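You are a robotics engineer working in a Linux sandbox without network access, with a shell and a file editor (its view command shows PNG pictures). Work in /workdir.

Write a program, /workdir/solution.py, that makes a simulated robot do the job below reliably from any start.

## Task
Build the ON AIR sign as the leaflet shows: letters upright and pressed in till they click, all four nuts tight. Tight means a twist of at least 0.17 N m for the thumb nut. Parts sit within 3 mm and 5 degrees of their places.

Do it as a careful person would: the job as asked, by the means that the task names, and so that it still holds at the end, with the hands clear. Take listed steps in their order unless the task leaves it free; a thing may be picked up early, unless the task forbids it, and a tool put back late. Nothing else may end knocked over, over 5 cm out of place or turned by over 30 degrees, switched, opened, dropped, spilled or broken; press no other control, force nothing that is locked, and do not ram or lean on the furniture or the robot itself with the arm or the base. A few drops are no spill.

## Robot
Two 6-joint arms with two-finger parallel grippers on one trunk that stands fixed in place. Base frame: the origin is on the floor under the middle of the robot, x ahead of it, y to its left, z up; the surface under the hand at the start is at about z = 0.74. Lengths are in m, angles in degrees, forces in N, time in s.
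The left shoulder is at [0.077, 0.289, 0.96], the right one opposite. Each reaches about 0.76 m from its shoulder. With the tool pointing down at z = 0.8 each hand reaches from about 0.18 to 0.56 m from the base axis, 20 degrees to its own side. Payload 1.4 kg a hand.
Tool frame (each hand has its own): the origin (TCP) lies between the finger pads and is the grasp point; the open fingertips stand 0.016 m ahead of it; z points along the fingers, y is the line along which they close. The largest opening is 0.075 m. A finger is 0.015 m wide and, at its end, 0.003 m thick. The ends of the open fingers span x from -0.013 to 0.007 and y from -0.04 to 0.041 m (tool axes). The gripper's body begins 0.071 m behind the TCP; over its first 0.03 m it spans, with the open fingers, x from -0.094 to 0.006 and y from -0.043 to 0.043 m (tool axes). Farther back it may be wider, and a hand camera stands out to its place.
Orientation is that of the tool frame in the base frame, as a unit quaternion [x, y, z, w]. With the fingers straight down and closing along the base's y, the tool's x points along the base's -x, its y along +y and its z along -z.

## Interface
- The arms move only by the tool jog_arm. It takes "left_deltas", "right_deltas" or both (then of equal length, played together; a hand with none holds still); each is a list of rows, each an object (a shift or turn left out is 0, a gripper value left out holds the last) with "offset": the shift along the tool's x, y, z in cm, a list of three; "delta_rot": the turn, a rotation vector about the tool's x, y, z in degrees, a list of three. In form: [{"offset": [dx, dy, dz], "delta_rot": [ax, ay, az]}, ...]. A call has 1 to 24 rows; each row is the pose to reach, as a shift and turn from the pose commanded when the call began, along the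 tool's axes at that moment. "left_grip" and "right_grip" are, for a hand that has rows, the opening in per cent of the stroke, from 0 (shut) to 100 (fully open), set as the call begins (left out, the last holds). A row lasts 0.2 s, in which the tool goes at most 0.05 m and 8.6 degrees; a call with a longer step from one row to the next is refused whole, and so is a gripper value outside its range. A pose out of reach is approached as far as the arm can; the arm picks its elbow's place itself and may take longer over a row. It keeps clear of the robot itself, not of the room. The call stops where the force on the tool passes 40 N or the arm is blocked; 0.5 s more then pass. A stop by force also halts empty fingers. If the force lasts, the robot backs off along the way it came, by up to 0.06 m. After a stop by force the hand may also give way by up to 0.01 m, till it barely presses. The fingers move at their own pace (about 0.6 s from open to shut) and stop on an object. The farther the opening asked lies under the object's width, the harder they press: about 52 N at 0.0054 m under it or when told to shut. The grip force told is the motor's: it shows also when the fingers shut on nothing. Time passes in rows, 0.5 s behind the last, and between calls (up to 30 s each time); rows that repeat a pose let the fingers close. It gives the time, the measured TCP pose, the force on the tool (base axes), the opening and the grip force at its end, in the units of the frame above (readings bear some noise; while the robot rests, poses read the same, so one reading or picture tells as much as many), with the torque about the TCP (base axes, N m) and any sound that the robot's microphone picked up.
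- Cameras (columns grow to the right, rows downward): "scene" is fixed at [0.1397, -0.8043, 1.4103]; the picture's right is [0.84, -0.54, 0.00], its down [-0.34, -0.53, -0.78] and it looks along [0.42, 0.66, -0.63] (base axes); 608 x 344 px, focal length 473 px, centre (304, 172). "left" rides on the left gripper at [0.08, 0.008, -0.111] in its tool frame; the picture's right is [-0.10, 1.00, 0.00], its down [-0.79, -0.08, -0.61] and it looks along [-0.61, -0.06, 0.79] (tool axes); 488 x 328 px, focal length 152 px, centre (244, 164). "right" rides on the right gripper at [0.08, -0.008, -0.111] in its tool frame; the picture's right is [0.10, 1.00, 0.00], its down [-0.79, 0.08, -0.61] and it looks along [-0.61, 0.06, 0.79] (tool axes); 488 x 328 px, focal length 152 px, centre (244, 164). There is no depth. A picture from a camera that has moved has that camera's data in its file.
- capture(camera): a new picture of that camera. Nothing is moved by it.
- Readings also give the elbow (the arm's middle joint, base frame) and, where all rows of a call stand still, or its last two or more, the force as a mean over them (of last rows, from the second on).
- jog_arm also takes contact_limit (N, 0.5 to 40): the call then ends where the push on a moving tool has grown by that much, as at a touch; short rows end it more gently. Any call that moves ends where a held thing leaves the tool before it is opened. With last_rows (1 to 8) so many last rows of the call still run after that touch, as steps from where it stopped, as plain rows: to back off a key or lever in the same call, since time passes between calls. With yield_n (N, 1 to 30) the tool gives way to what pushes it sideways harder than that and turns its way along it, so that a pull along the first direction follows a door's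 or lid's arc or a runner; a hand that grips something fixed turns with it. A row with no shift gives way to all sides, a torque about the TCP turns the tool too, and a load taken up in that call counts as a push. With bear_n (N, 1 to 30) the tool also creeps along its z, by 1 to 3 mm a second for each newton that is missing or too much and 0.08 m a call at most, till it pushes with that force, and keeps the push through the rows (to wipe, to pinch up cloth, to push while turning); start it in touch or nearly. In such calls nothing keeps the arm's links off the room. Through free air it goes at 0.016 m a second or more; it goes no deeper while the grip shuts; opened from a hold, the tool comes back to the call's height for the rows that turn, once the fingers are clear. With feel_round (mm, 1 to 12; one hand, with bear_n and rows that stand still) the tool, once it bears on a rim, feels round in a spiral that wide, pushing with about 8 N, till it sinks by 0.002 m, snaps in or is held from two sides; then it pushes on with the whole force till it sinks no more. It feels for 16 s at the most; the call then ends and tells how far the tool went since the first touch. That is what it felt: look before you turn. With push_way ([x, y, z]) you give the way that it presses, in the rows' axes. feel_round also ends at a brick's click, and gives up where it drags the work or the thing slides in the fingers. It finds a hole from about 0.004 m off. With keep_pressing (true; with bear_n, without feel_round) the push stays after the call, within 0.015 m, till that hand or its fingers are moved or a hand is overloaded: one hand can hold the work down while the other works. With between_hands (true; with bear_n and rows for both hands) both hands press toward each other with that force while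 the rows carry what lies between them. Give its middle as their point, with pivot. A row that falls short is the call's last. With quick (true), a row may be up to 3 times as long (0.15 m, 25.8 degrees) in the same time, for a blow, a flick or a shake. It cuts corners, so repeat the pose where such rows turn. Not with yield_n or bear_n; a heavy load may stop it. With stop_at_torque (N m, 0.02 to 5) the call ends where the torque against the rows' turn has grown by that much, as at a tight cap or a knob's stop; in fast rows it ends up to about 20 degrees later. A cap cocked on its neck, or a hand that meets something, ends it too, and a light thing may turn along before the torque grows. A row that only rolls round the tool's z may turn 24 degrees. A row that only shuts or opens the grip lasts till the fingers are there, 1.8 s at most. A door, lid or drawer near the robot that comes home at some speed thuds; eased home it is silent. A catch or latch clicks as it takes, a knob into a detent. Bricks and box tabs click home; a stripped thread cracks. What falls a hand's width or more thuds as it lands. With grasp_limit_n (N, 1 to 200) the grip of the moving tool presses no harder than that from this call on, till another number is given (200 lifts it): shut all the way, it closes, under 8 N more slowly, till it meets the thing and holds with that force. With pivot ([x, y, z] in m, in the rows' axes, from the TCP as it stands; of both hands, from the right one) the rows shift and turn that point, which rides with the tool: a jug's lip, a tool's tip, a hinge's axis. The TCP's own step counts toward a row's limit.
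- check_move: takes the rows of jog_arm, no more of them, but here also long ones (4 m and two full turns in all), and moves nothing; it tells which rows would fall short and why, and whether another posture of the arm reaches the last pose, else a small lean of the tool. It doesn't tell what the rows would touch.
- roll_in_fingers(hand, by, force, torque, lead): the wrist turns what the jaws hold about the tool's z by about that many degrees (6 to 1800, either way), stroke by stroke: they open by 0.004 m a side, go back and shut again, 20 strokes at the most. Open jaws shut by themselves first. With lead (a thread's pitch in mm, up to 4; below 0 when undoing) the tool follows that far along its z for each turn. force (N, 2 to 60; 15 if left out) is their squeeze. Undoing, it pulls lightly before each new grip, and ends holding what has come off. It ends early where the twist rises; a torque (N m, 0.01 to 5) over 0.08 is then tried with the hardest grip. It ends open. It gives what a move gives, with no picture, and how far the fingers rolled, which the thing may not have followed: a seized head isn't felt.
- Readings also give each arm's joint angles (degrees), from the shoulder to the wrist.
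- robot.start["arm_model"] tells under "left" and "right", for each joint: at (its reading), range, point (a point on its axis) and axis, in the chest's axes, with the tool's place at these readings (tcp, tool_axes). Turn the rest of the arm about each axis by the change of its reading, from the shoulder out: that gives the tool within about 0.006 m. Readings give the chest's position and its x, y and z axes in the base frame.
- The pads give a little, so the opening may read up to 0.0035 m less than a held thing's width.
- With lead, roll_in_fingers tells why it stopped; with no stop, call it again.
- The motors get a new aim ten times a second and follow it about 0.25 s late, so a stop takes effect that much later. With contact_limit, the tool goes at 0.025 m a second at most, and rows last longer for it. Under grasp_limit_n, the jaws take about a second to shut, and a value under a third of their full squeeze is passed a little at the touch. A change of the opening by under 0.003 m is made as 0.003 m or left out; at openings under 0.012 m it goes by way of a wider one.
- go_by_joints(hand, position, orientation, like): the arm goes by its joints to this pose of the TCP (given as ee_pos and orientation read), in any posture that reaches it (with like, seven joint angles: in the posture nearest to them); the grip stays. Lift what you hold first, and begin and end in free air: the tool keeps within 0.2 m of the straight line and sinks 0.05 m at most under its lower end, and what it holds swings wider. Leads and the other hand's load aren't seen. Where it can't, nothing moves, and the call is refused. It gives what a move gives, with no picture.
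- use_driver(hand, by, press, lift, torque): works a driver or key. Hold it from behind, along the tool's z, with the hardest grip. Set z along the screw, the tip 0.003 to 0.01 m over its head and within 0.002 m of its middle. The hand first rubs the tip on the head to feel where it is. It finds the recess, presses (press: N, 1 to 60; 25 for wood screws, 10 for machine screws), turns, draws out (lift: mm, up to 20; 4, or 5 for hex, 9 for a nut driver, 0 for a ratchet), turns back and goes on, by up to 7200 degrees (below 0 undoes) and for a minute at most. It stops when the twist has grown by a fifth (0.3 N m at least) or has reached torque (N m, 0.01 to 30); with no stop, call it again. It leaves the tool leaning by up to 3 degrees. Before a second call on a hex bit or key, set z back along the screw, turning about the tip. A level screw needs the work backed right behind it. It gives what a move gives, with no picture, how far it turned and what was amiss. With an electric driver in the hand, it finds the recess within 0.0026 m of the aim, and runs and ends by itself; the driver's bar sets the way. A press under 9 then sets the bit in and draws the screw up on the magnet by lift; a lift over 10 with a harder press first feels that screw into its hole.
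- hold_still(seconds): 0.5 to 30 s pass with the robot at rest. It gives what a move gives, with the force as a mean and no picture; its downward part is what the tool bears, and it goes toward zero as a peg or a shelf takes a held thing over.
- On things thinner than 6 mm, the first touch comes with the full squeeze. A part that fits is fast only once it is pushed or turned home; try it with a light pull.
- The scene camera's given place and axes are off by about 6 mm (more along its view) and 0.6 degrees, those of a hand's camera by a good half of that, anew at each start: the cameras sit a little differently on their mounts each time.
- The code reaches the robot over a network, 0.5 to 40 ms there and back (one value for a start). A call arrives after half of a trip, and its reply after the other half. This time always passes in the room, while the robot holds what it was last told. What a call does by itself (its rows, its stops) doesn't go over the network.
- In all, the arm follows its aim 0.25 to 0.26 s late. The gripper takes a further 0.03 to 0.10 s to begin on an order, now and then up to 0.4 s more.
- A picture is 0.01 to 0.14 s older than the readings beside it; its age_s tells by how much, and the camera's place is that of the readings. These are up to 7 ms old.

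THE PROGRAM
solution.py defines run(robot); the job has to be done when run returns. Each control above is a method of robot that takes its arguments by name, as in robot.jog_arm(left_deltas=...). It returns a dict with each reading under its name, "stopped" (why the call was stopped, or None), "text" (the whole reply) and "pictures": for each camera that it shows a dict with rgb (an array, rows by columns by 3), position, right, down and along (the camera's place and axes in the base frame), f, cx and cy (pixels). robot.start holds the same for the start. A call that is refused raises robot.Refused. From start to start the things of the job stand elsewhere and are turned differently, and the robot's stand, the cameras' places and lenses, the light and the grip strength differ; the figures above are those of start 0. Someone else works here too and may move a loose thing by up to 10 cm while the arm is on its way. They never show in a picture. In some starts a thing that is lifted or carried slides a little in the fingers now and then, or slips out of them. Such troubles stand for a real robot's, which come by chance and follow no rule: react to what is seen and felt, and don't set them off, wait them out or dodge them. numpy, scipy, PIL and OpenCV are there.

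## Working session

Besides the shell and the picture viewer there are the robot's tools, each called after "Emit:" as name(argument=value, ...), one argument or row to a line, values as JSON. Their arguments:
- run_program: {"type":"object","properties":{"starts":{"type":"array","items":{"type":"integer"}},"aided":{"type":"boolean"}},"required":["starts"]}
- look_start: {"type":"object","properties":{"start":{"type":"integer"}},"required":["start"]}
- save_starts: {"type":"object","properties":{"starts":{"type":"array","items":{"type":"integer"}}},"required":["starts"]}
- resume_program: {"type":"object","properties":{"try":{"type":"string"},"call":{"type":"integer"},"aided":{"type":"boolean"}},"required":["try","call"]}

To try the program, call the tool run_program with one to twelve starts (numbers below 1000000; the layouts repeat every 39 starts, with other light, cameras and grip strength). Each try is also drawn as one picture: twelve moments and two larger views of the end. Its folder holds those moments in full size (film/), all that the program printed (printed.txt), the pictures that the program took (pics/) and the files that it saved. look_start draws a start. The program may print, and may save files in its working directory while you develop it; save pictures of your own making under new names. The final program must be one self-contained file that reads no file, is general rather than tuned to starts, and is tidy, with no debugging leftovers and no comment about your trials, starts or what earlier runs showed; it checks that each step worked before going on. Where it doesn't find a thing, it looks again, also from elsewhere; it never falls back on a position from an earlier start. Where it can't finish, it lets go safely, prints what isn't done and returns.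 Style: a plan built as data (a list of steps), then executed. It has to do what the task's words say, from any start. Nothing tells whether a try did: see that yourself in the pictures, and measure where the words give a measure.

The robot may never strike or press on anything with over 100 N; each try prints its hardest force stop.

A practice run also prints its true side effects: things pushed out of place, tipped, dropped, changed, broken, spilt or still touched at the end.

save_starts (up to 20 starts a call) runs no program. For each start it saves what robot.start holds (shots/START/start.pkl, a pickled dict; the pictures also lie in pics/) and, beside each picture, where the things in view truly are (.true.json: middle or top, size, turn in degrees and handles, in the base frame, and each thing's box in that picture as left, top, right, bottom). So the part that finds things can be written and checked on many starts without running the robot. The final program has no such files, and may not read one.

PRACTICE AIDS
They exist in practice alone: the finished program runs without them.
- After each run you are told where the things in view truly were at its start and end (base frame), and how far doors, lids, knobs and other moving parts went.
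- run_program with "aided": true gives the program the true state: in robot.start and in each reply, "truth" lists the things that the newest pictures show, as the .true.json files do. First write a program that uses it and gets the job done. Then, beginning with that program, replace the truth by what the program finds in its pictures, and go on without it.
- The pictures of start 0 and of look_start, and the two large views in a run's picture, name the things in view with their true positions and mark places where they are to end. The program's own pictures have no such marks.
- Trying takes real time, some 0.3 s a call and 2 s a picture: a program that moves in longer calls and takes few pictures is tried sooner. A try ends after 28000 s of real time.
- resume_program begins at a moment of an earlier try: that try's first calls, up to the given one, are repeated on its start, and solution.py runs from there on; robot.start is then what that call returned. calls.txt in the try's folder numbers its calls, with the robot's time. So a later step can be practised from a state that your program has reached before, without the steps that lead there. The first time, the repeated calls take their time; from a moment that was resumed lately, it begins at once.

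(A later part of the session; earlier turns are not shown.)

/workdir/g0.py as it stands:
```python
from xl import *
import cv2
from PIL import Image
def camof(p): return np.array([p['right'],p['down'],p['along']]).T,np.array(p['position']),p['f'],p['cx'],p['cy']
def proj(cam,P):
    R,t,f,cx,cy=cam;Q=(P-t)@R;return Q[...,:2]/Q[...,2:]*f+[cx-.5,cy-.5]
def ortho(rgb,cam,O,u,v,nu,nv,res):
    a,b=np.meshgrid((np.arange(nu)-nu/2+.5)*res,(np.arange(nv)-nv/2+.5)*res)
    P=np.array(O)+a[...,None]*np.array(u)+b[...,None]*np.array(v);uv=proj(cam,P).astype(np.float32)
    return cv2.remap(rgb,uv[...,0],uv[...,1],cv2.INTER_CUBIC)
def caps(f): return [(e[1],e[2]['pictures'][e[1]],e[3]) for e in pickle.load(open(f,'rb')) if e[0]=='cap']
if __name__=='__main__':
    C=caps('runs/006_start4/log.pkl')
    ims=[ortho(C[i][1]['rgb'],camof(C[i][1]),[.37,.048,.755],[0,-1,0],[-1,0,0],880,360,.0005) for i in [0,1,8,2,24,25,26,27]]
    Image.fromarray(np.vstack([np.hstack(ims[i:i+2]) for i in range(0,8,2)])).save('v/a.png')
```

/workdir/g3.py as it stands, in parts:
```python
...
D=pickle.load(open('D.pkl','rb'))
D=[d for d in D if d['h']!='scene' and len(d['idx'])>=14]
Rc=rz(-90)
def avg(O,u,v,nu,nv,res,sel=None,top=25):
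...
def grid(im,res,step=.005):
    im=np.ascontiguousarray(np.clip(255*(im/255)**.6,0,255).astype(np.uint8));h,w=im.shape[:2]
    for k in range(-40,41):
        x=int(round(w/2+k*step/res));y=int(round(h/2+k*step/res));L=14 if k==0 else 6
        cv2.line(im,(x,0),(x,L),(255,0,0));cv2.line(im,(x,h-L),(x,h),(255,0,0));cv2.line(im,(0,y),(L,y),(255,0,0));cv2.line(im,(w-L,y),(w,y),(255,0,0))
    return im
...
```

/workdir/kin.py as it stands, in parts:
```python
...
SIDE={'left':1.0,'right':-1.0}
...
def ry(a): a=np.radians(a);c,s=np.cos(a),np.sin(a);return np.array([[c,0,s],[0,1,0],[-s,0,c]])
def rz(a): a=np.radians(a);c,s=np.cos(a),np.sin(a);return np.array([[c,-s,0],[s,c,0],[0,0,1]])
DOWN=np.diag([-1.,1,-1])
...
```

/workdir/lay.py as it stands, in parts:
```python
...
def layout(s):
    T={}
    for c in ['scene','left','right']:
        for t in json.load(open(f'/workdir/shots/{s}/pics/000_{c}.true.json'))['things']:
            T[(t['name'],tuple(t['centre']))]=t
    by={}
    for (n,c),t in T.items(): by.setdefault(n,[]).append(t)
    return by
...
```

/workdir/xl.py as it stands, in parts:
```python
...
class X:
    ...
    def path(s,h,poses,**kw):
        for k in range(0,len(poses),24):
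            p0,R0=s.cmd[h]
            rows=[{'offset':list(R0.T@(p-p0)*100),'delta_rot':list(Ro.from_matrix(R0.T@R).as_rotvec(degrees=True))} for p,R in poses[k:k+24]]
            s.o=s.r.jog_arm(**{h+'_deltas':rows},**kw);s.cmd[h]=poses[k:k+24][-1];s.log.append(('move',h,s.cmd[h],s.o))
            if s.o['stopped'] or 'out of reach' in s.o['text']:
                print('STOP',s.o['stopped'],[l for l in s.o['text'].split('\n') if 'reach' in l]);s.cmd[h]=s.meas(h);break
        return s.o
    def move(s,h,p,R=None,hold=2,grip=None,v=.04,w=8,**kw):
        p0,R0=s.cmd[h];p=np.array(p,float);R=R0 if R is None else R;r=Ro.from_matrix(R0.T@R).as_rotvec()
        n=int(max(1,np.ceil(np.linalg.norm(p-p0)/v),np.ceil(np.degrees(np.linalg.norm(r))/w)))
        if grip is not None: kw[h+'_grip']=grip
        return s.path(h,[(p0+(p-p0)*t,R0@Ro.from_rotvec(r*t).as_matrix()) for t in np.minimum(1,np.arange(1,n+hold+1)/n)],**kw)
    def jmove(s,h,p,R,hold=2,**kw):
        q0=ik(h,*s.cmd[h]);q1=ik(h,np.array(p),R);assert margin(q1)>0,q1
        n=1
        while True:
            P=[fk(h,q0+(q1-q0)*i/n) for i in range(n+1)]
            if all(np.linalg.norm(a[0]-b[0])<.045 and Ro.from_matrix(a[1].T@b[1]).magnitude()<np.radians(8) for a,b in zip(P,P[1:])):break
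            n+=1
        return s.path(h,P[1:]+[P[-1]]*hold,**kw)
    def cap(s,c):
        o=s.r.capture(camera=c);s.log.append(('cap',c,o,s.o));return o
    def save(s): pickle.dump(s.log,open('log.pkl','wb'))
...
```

View /workdir/v/a.png

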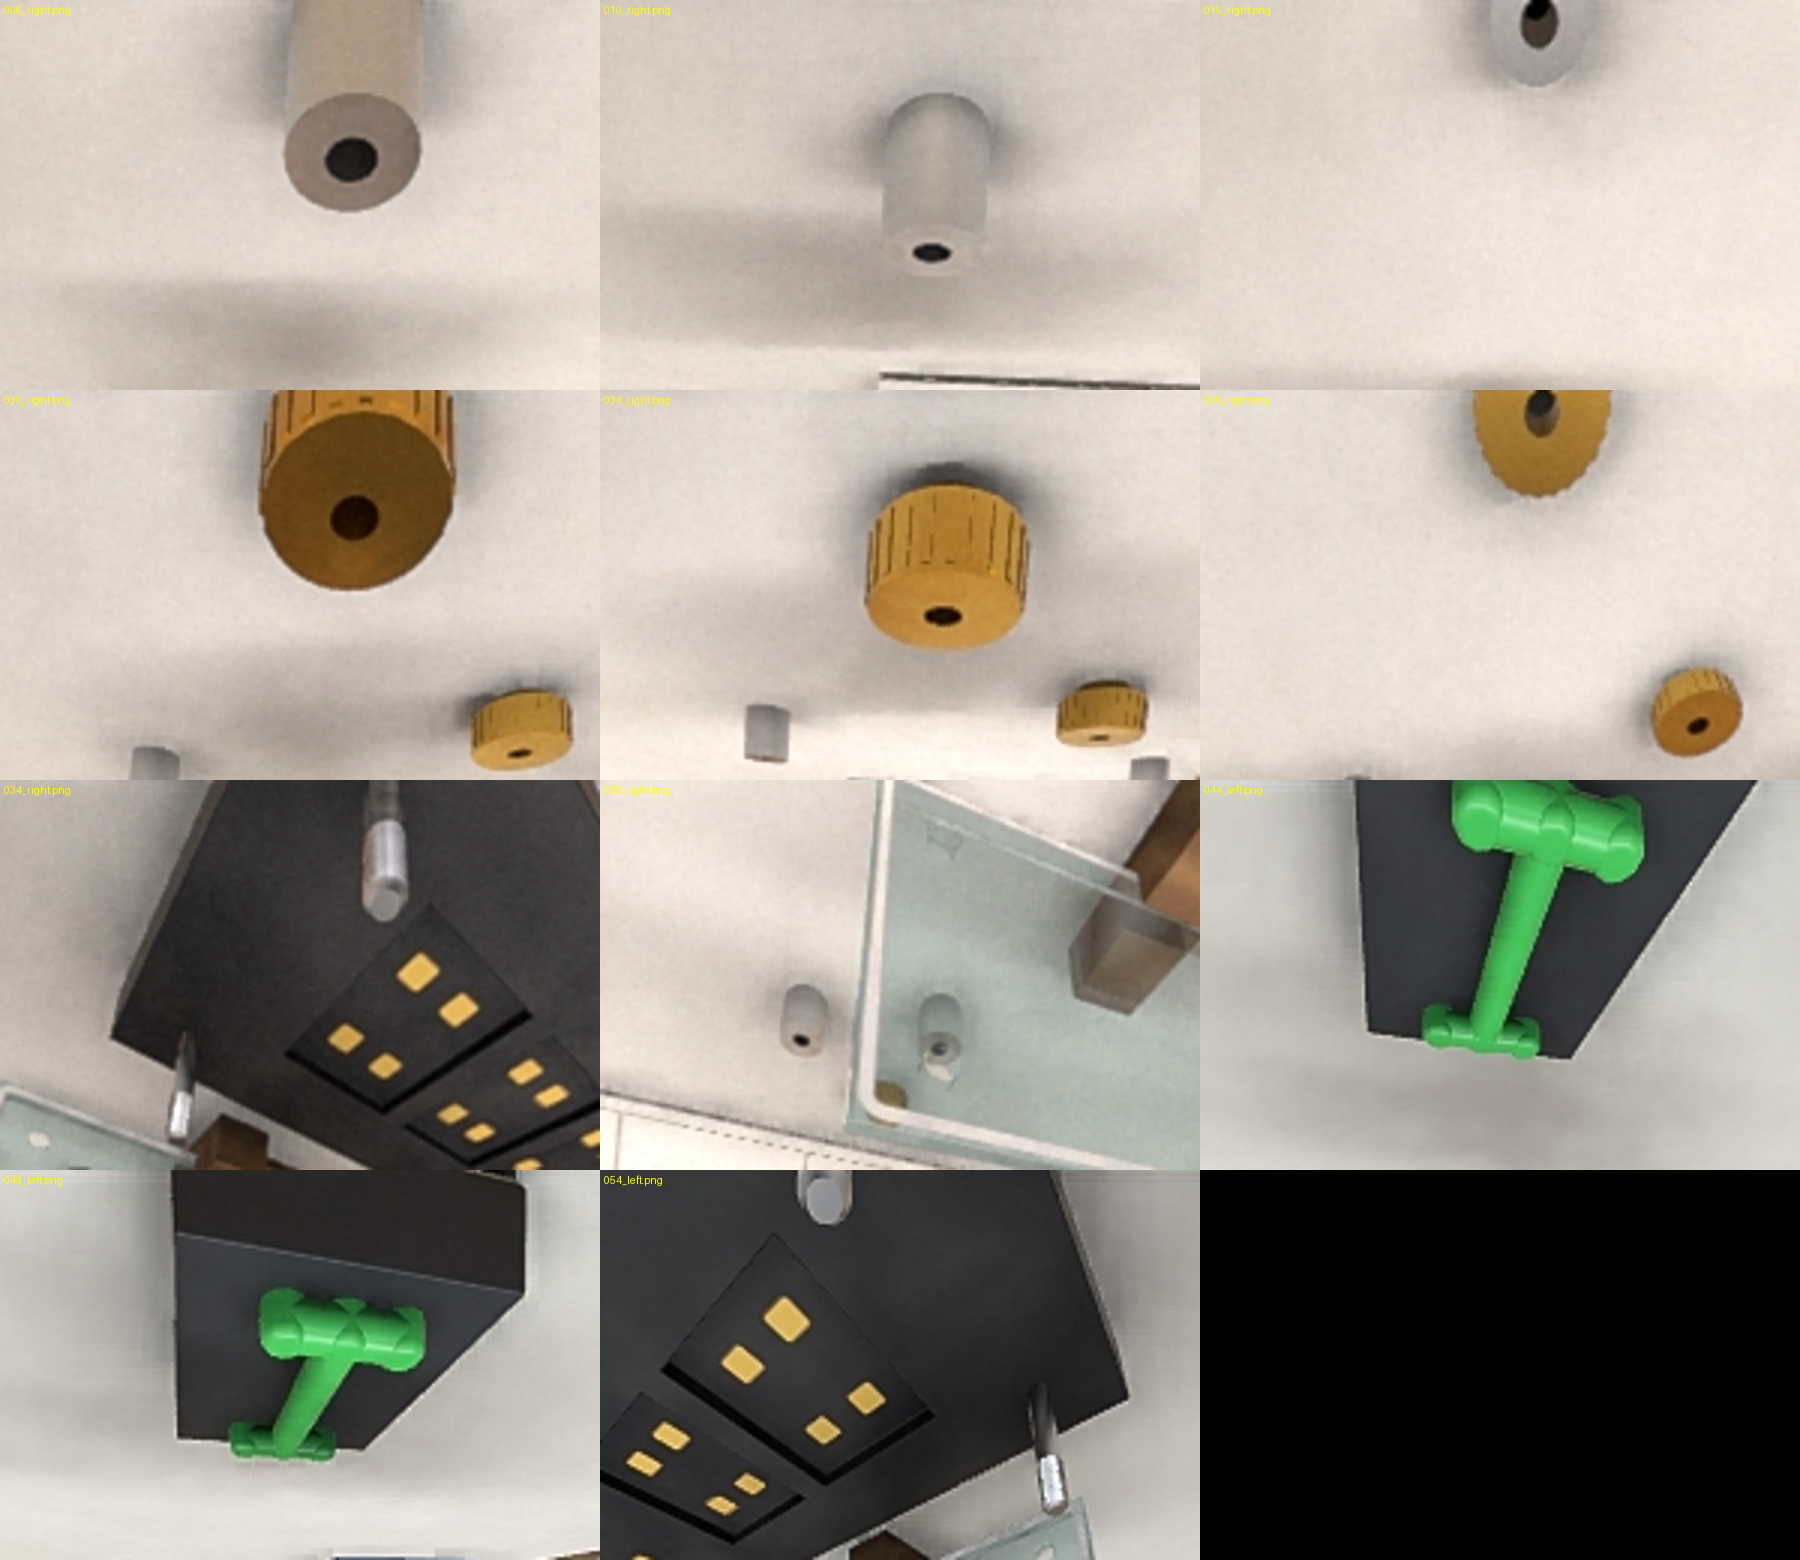

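View /workdir/v/b.png

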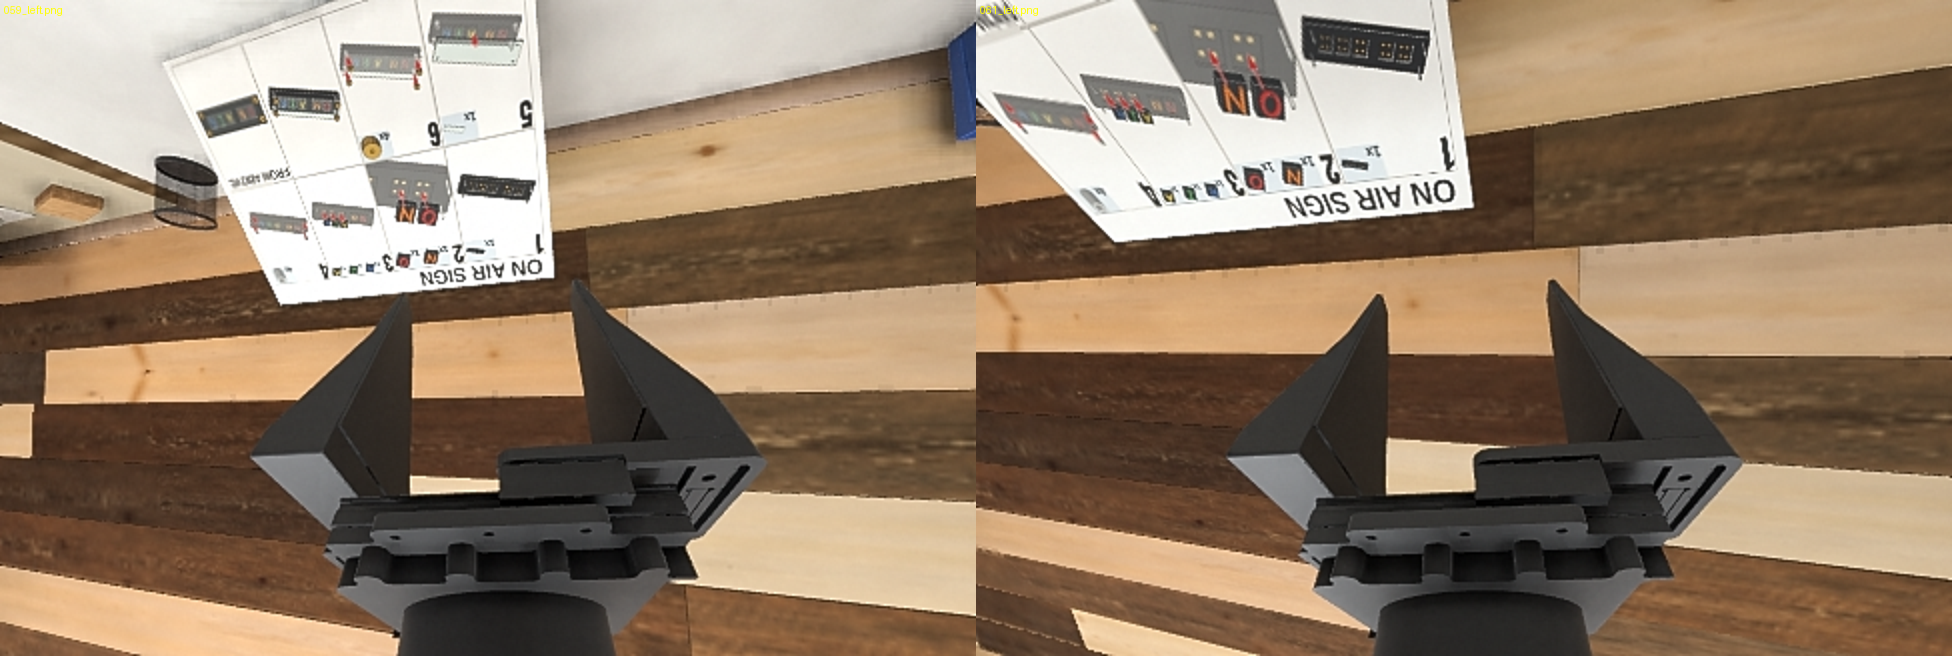

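```bash
cd /workdir; cat > g4.py <<'E'
from g1 import *
from PIL import ImageDraw
ims=[]
for s in [2,8,13,19]:
    p=pickle.load(open(f'shots/{s}/start.pkl','rb'))['pictures']['scene'];cam=camof(p)
    im=Image.fromarray((255*(p['rgb']/255)**.6).astype(np.uint8)).resize((912,516),Image.BICUBIC);d=ImageDraw.Draw(im)
    X,Y,Z0,Z1=[float(a) for a in sys.argv[1:5]]
    for sy in(-1,1):
        for z in (Z0,Z1):
            P=np.array([[-.1,sy*Y,z],[X,sy*Y,z],[X,0,z]]);d.line([tuple((u+.5)*1.5) for u in proj(cam,P)],fill='red')
    ims.append(np.array(im))
Image.fromarray(np.vstack([np.hstack(ims[:2]),np.hstack(ims[2:])])).save('v/a.png')
E
python3 g4.py .16 .45 .82 .87
```

```text
(no output)
```

View /workdir/v/a.png

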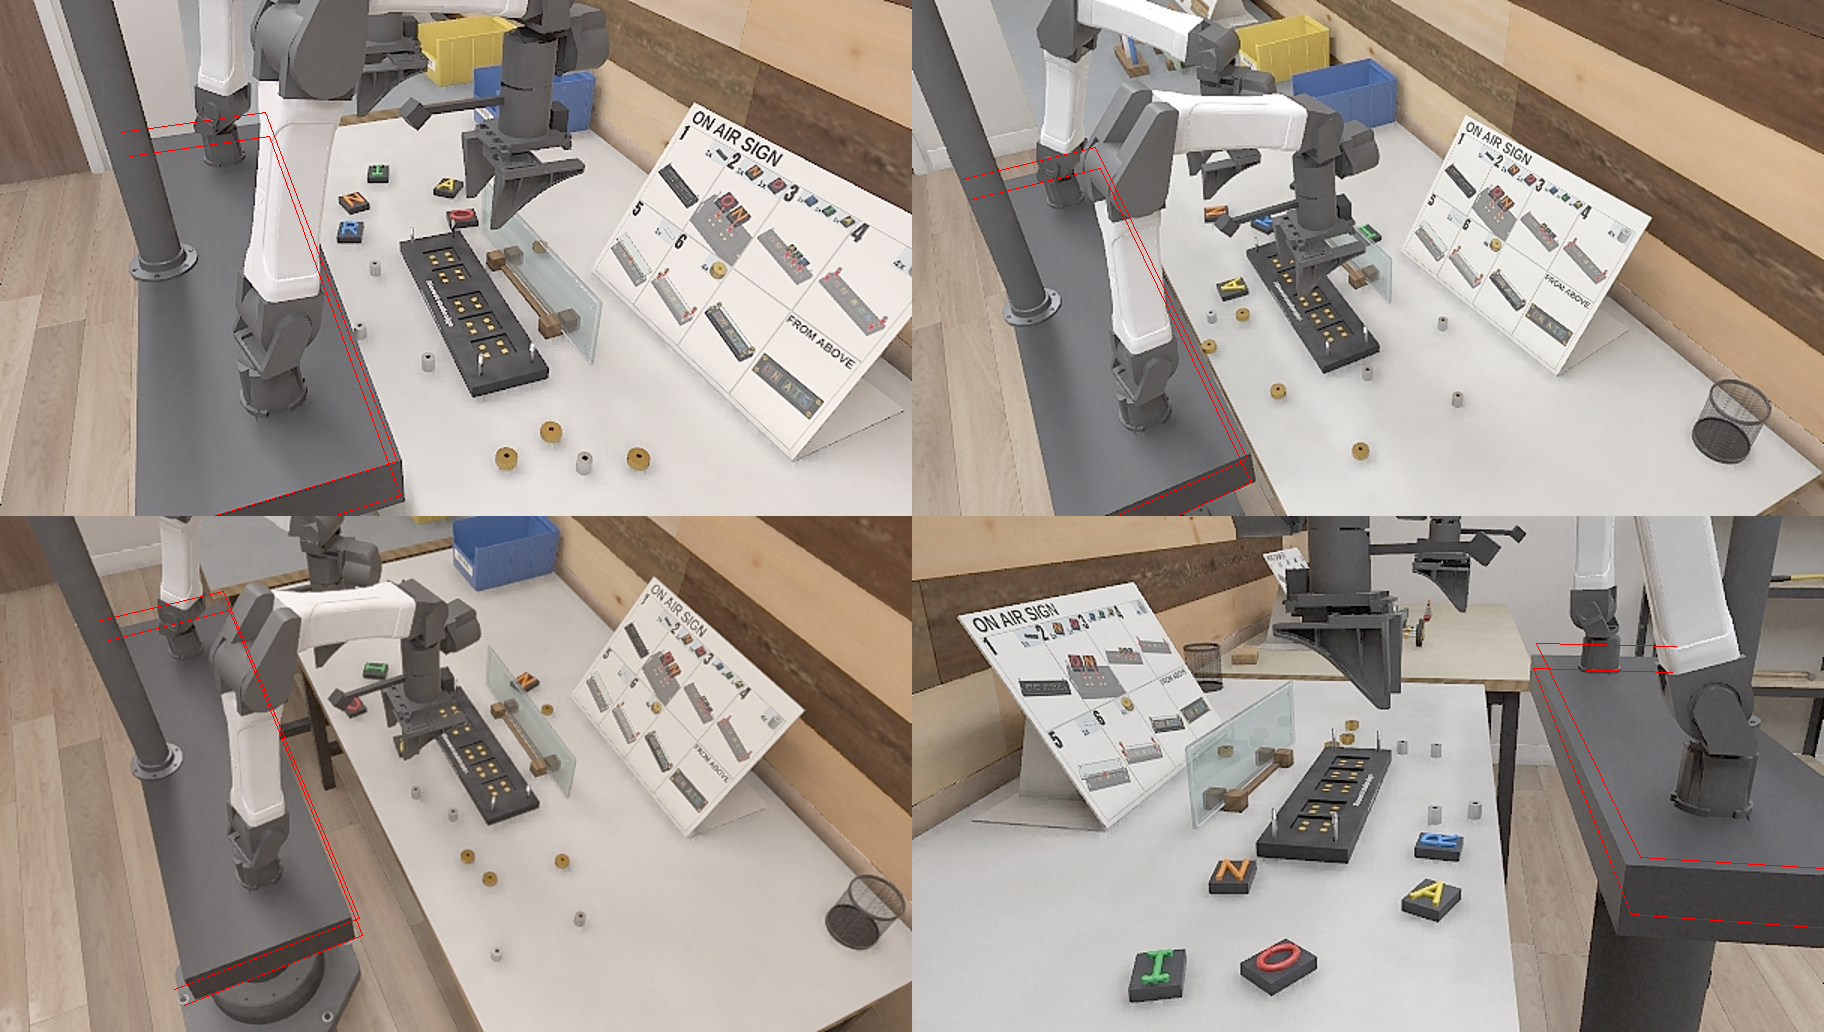

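```bash
cd /workdir; cat > solution.py <<'E'
import sys; sys.path.insert(0,'/workdir')
from xl import *
def run(robot):
    x=X(robot)
    for h in SIDE:
        s=SIDE[h]
        x.jmove(h,[.38,.46*s,.92],rz(60*s)@ry(10)@DOWN)
        x.move(h,[.38,.46*s,.80],rz(70*s)@ry(25)@DOWN)
        for g in [100,80,60,40,20,0]:
            x.move(h,x.cmd[h][0],grip=g,hold=4);x.cap(h)
        x.move(h,[.38,.46*s,.92],grip=100)
    x.save()
E
```

```text
(no output)
```

Emit:
run_program(
  starts=[29],
)

```text
start 29: the program ran to its end; ended at 31 s after 30 calls; force stops 0; side effects: none; picture: runs/008_start29/film.png
truly, at the start (base frame, m): sign case middle [0.405, 0.0, 0.768], turned -90.0 degrees; spacer sleeve middle [0.27, -0.078, 0.75], turned -158.0 degrees; spacer sleeve middle [0.379, -0.232, 0.75], turned -77.0 degrees; spacer sleeve middle [0.261, -0.129, 0.75], turned 103.0 degrees; spacer sleeve middle [0.319, -0.218, 0.75], turned 20.0 degrees; clear cover middle [0.535, 0.083, 0.802], turned -91.0 degrees; red letter tile middle [0.299, 0.155, 0.749], turned 35.0 degrees; orange letter tile middle [0.616, 0.109, 0.749], turned -133.0 degrees; yellow letter tile middle [0.254, 0.353, 0.749], turned -103.0 degrees; green letter tile middle [0.254, 0.048, 0.749], turned -76.0 degrees; blue letter tile middle [0.63, 0.313, 0.749], turned 19.0 degrees; thumb nut middle [0.334, -0.287, 0.747], turned 36.0 degrees; thumb nut middle [0.57, -0.229, 0.747], turned 17.0 degrees; thumb nut middle [0.456, -0.393, 0.747], turned -129.0 degrees; thumb nut middle [0.256, -0.187, 0.747], turned 133.0 degrees; cover stand middle [0.535, 0.083, 0.752], turned -91.0 degrees
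truly, at the end (base frame, m): sign case middle [0.405, 0.0, 0.768], turned -90.0 degrees; spacer sleeve middle [0.27, -0.078, 0.75], turned -158.0 degrees; spacer sleeve middle [0.379, -0.232, 0.75], turned -77.0 degrees; clear cover middle [0.535, 0.083, 0.802], turned -91.0 degrees; red letter tile middle [0.299, 0.155, 0.749], turned 35.0 degrees; orange letter tile middle [0.616, 0.109, 0.749], turned -133.0 degrees; yellow letter tile middle [0.254, 0.353, 0.749], turned -103.0 degrees; green letter tile middle [0.254, 0.048, 0.749], turned -76.0 degrees; blue letter tile middle [0.63, 0.313, 0.749], turned 19.0 degrees; thumb nut middle [0.334, -0.287, 0.747], turned 36.0 degrees; thumb nut middle [0.57, -0.229, 0.747], turned 17.0 degrees; thumb nut middle [0.456, -0.393, 0.747], turned -129.0 degrees; cover stand middle [0.535, 0.083, 0.752], turned -91.0 degrees; parts bin middle [0.79, 0.58, 0.802], turned -90.0 degrees
STOP None ['left hand out of reach, approached as far as the arm can: row 3 (row 3: joint 4 at its end (1 is at the shoulder); short by 0.027 m and 0.0 degrees)']
STOP None ['right hand out of reach, approached as far as the arm can: row 3 (row 3: joint 4 at its end (1 is at the shoulder); short by 0.031 m and 0.0 degrees)']
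```

```bash
cd /workdir; python3 - <<'E'
from g1 import *
C=caps('runs/008_start29/log.pkl')
print([(h,o[h+'_gripper_width']) for h,p,o in C])
ims=[]
for i in [0,3,5,6]:
    h,p,o=C[i];im=p['rgb'] if h=='left' else p['rgb'][:,::-1]
    ims.append(np.array(Image.fromarray((255*(im/255)**.5).astype(np.uint8)).crop((124,120,374,320)).resize((875,700),Image.BICUBIC)))
Image.fromarray(np.vstack([np.hstack(ims[:2]),np.hstack(ims[2:])])).save('v/a.png')
E
```

```text
[('left', 0.0749), ('left', 0.0602), ('left', 0.0451), ('left', 0.0301), ('left', 0.015), ('left', 0.0), ('right', 0.0749), ('right', 0.0602), ('right', 0.0451), ('right', 0.0301), ('right', 0.015), ('right', 0.0)]
```

View /workdir/v/a.png

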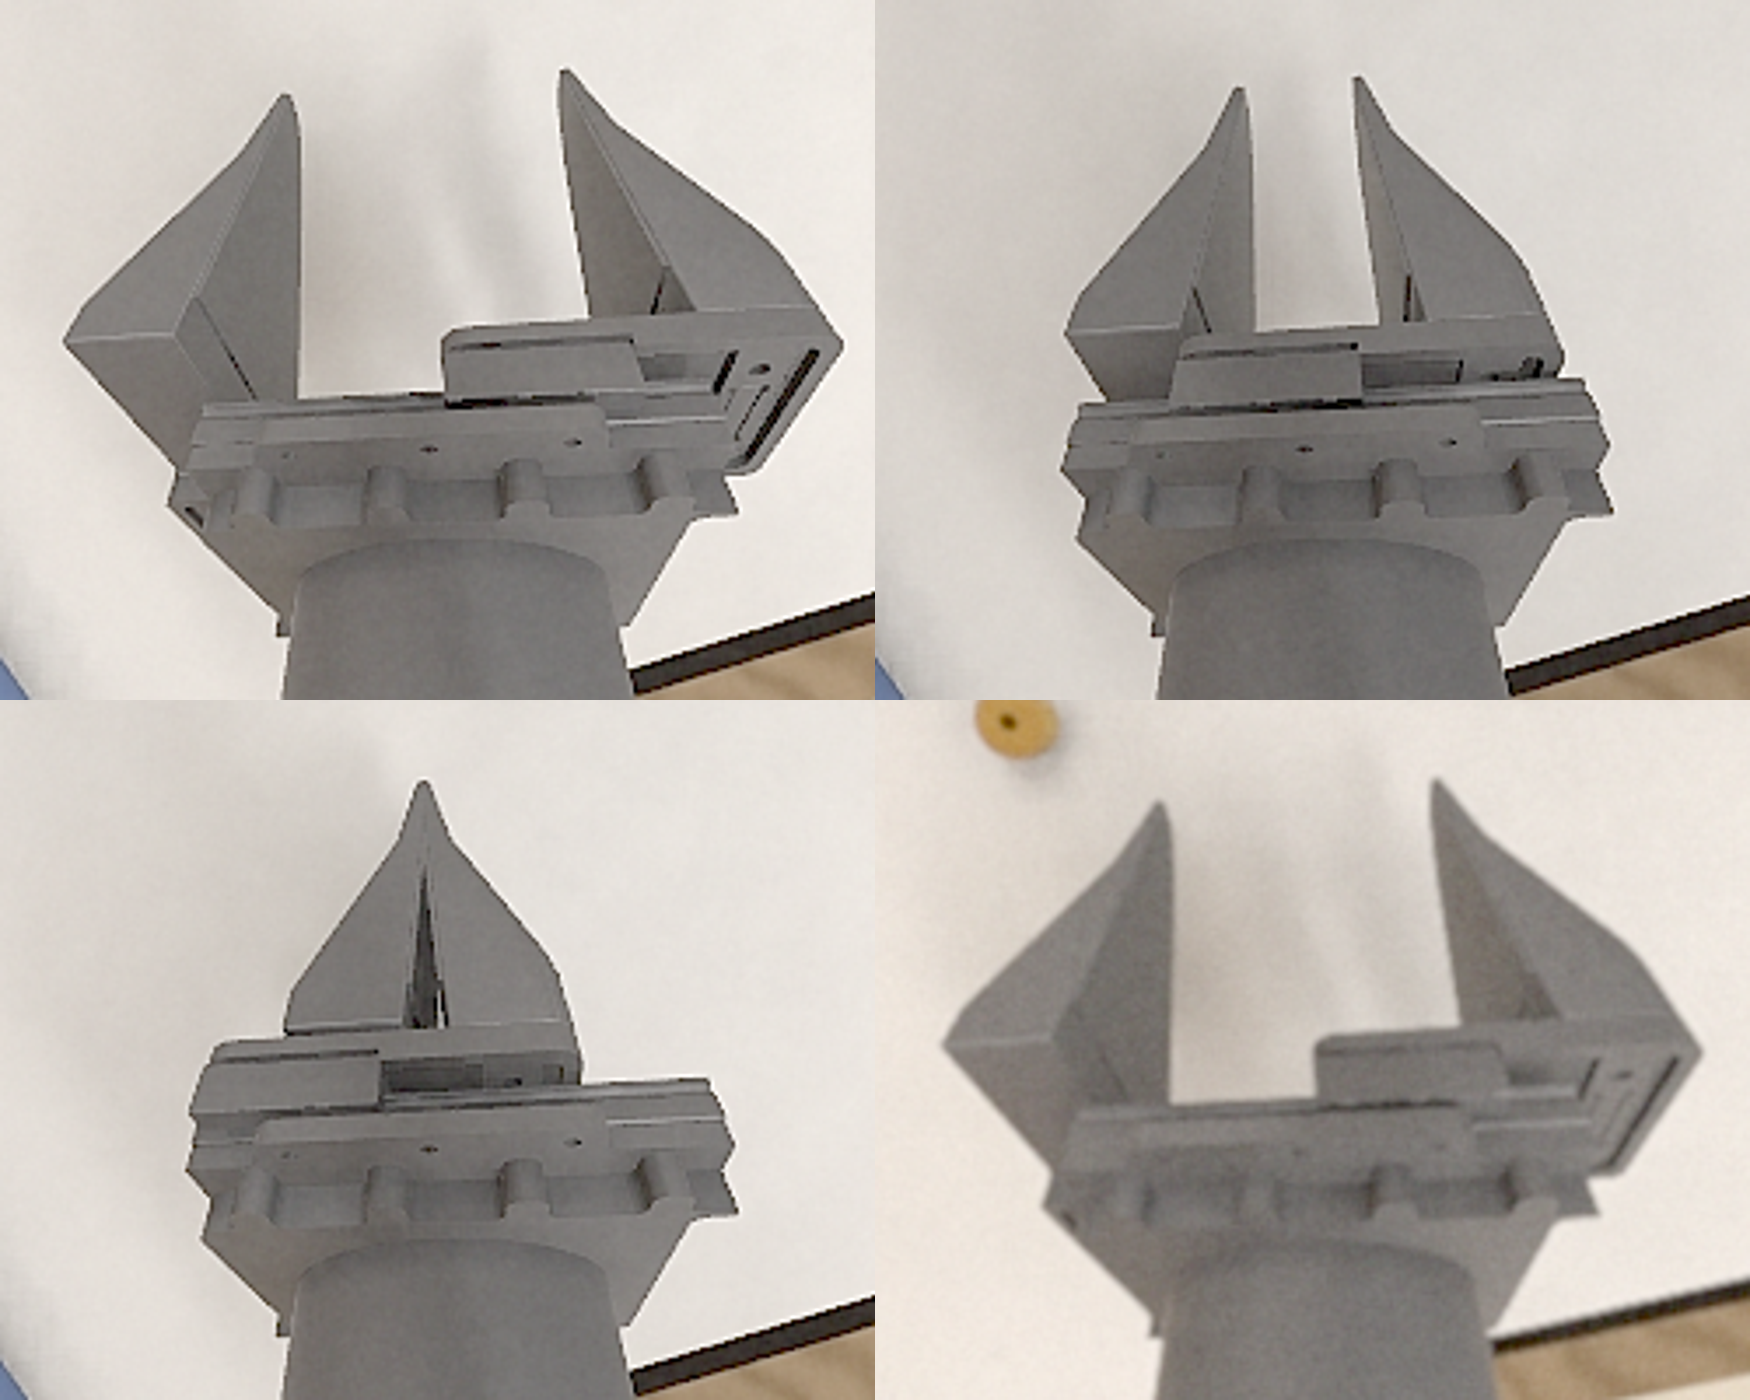

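```bash
cd /workdir; cat > g5.py <<'E'
from g1 import *
C=caps('runs/008_start29/log.pkl')
def nominal(h):
    Ms=[]
    for s in range(40):
        st=pickle.load(open(f'shots/{s}/start.pkl','rb'));R,t=camof(st['pictures'][h])[:2];Rt=Ro.from_quat(st[h+'_orientation']).as_matrix();Ms.append((Rt.T@R,Rt.T@(t-st[h+'_ee_pos'])))
    return Ro.from_matrix([m[0] for m in Ms]).mean().as_matrix(),np.mean([m[1] for m in Ms],0),np.std([m[1] for m in Ms],0)
if __name__=='__main__':
 for h in SIDE:
  Rm,tm,sd=nominal(h);print(h,Rm.round(4).tolist(),tm*1000,sd*1000,Ro.from_matrix(Rm).as_rotvec().round(5).tolist())
  cam=(Rm,tm,152.3,244,164)
  for al in [-33,-34,-35,-36,-38,-40,-42,-45,-48,-51,-54,-57,-60,-62]:
    rows=[]
    for hh,p,o in C:
      if hh!=h or o[h+'_gripper_width']<.01: continue
      t=np.arange(-.9,.9,.001);P=tm+np.c_[np.full_like(t,np.sin(np.radians(al))),t,np.full_like(t,np.cos(np.radians(al)))]
      uv=proj(cam,P);g=ni.map_coordinates(p['rgb'].astype(float)[...,2],uv.T[::-1],order=3)
      d=g<(np.percentile(g,90)+g.min())/2*1.0;ch=np.nonzero(np.diff(d.astype(int)))[0]
      if len(ch)==4: rows.append([o[h+'_gripper_width']/2,*(t[ch]+.0005)])
    rows=np.array(rows)
    if len(rows)<4: continue
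    out=[]
    for k,sg in zip(range(1,5),[-1,-1,1,1]):
        a,b=np.polyfit(rows[:,0]*sg,rows[:,k],1);rho=1/a;out.append(np.array([tm[0]+rho*np.sin(np.radians(al)),tm[1]+b*rho,tm[2]+rho*np.cos(np.radians(al))])*1000)
    print(al,*[o.round(1) for o in out])
E
python3 g5.py
```

```text
left [[-0.0974, -0.7869, -0.6094], [0.9952, -0.0768, -0.0598], [0.0003, -0.6123, 0.7906]] [  80.46    7.87 -110.77] [0.23 0.22 0.12] [-0.49645, -0.54783, 1.60139]
-33 [ 6.1 -3.9  3.7] [-4.2  1.2 19.7] [-3.4  1.5 18.3] [6.4 6.5 3.3]
-34 [ 5.3 -5.1  0.6] [-7.   1.2 19. ] [-6.   1.6 17.4] [ 5.9  7.5 -0.2]
-35 [ 5.  -5.7 -3.1] [-8.9  1.1 16.9] [-8.2  1.6 15.8] [ 6.   8.2 -4.4]
-36 [ 5.7 -6.3 -7.8] [-10.6   1.3  14.5] [-10.    1.6  13.7] [ 6.2  8.9 -8.5]
-38 [  5.7  -9.1 -15. ] [-14.1   1.4  10.3] [-13.3   1.5   9.3] [  6.5  11.6 -16.1]
-40 [  5.8 -11.7 -21.8] [-17.5   1.6   5.9] [-17.9   1.7   6.4] [  6.5  14.2 -22.6]
-42 [  5.  -14.6 -27. ] [-21.1   1.3   2. ] [-20.7   1.8   1.5] [  5.8  17.  -27.9]
-45 [  5.  -18.  -35.4] [-28.4   0.7  -1.9] [-24.4   1.9  -6. ] [  5.8  20.5 -36.1]
-48 [  5.3 -21.  -43.1] [-32.1   0.6  -9.4] [-30.    2.2 -11.3] [  6.   23.4 -43.8]
-54 [  5.4 -23.7 -56.2] [-43.5  -0.2 -20.7] [-41.3   3.2 -22.3] [  3.8  26.2 -55.1]
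right [[0.0972, -0.787, -0.6093], [0.9953, 0.0767, 0.0597], [-0.0003, -0.6122, 0.7907]] [  80.18   -8.   -110.37] [0.52 0.52 0.24] [-0.53378, -0.48378, 1.41579]
-33 [ 2.7 -5.1  8.9] [-3.5 -0.8 18.4] [-5.8 -0.2 22. ] [2.9 4.4 8.7]
-34 [ 2.6 -5.9  4.7] [-6.4 -0.8 18. ] [-8.4 -0.5 21. ] [2.8 5.3 4.3]
-35 [ 2.6 -6.6  0.5] [-8.6 -0.7 16.5] [-11.7  -0.4  20.8] [ 3.3  5.8 -0.5]
-36 [ 2.8 -7.3 -3.8] [-10.7  -0.6  14.6] [-13.4  -0.5  18.4] [ 2.9  6.7 -4. ]
-45 [  3.  -18.7 -33.2] [-26.3  -0.8  -3.9] [-68.8  -3.2  38.6] [  3.4  17.8 -33.6]
-48 [  2.9 -21.9 -40.8] [-32.5  -1.2  -8.9] [-50.2 -10.3   7. ] [  2.7  21.3 -40.6]
```

```bash
cd /workdir; cat > g6.py <<'E'
import g3
from g3 import *
from lay import layout
ALL=g3.D;rows=[]
def view(run,Ow,u,v,nu,nv,res,top=4,sel=None):
    g3.D=[d for d in ALL if d['run']==run];C=g3.D[0]['C']
    return grid(avg(Rc.T@(np.array(Ow)-C),Rc.T@u,Rc.T@v,nu,nv,res,top=top,sel=sel),res)
for run,s,dz in [('006_start4',4,-.0015),('006_start29',29,-.0015)]:
    by=layout(s);r=[]
    for c in ['red','orange','yellow','green','blue']:
        t=by[c+' letter tile'][0];R=rz(t['yaw'])
        r.append(view(run,[*t['centre'][:2],.7565+dz],R[:,0],-R[:,1],350,350,.0002))
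    rows.append(np.hstack(r))
t=layout(4)['clear cover'][0];R=rz(t['yaw'])
rows.append(view('006_start4',np.array(t['centre'])-[0,0,.0035],R[:,0],np.array([0,0,-1.]),1750,600,.00025,top=10,sel=lambda d:d[1]<-.05))
rows.append(view('006_start4',[*t['centre'][:2],.764-.0015],R[:,0],-R[:,1],1750,350,.00025,top=6))
Image.fromarray(np.vstack(rows)).save('v/a.png')
E
python3 g6.py
```

```text
(no output)
```

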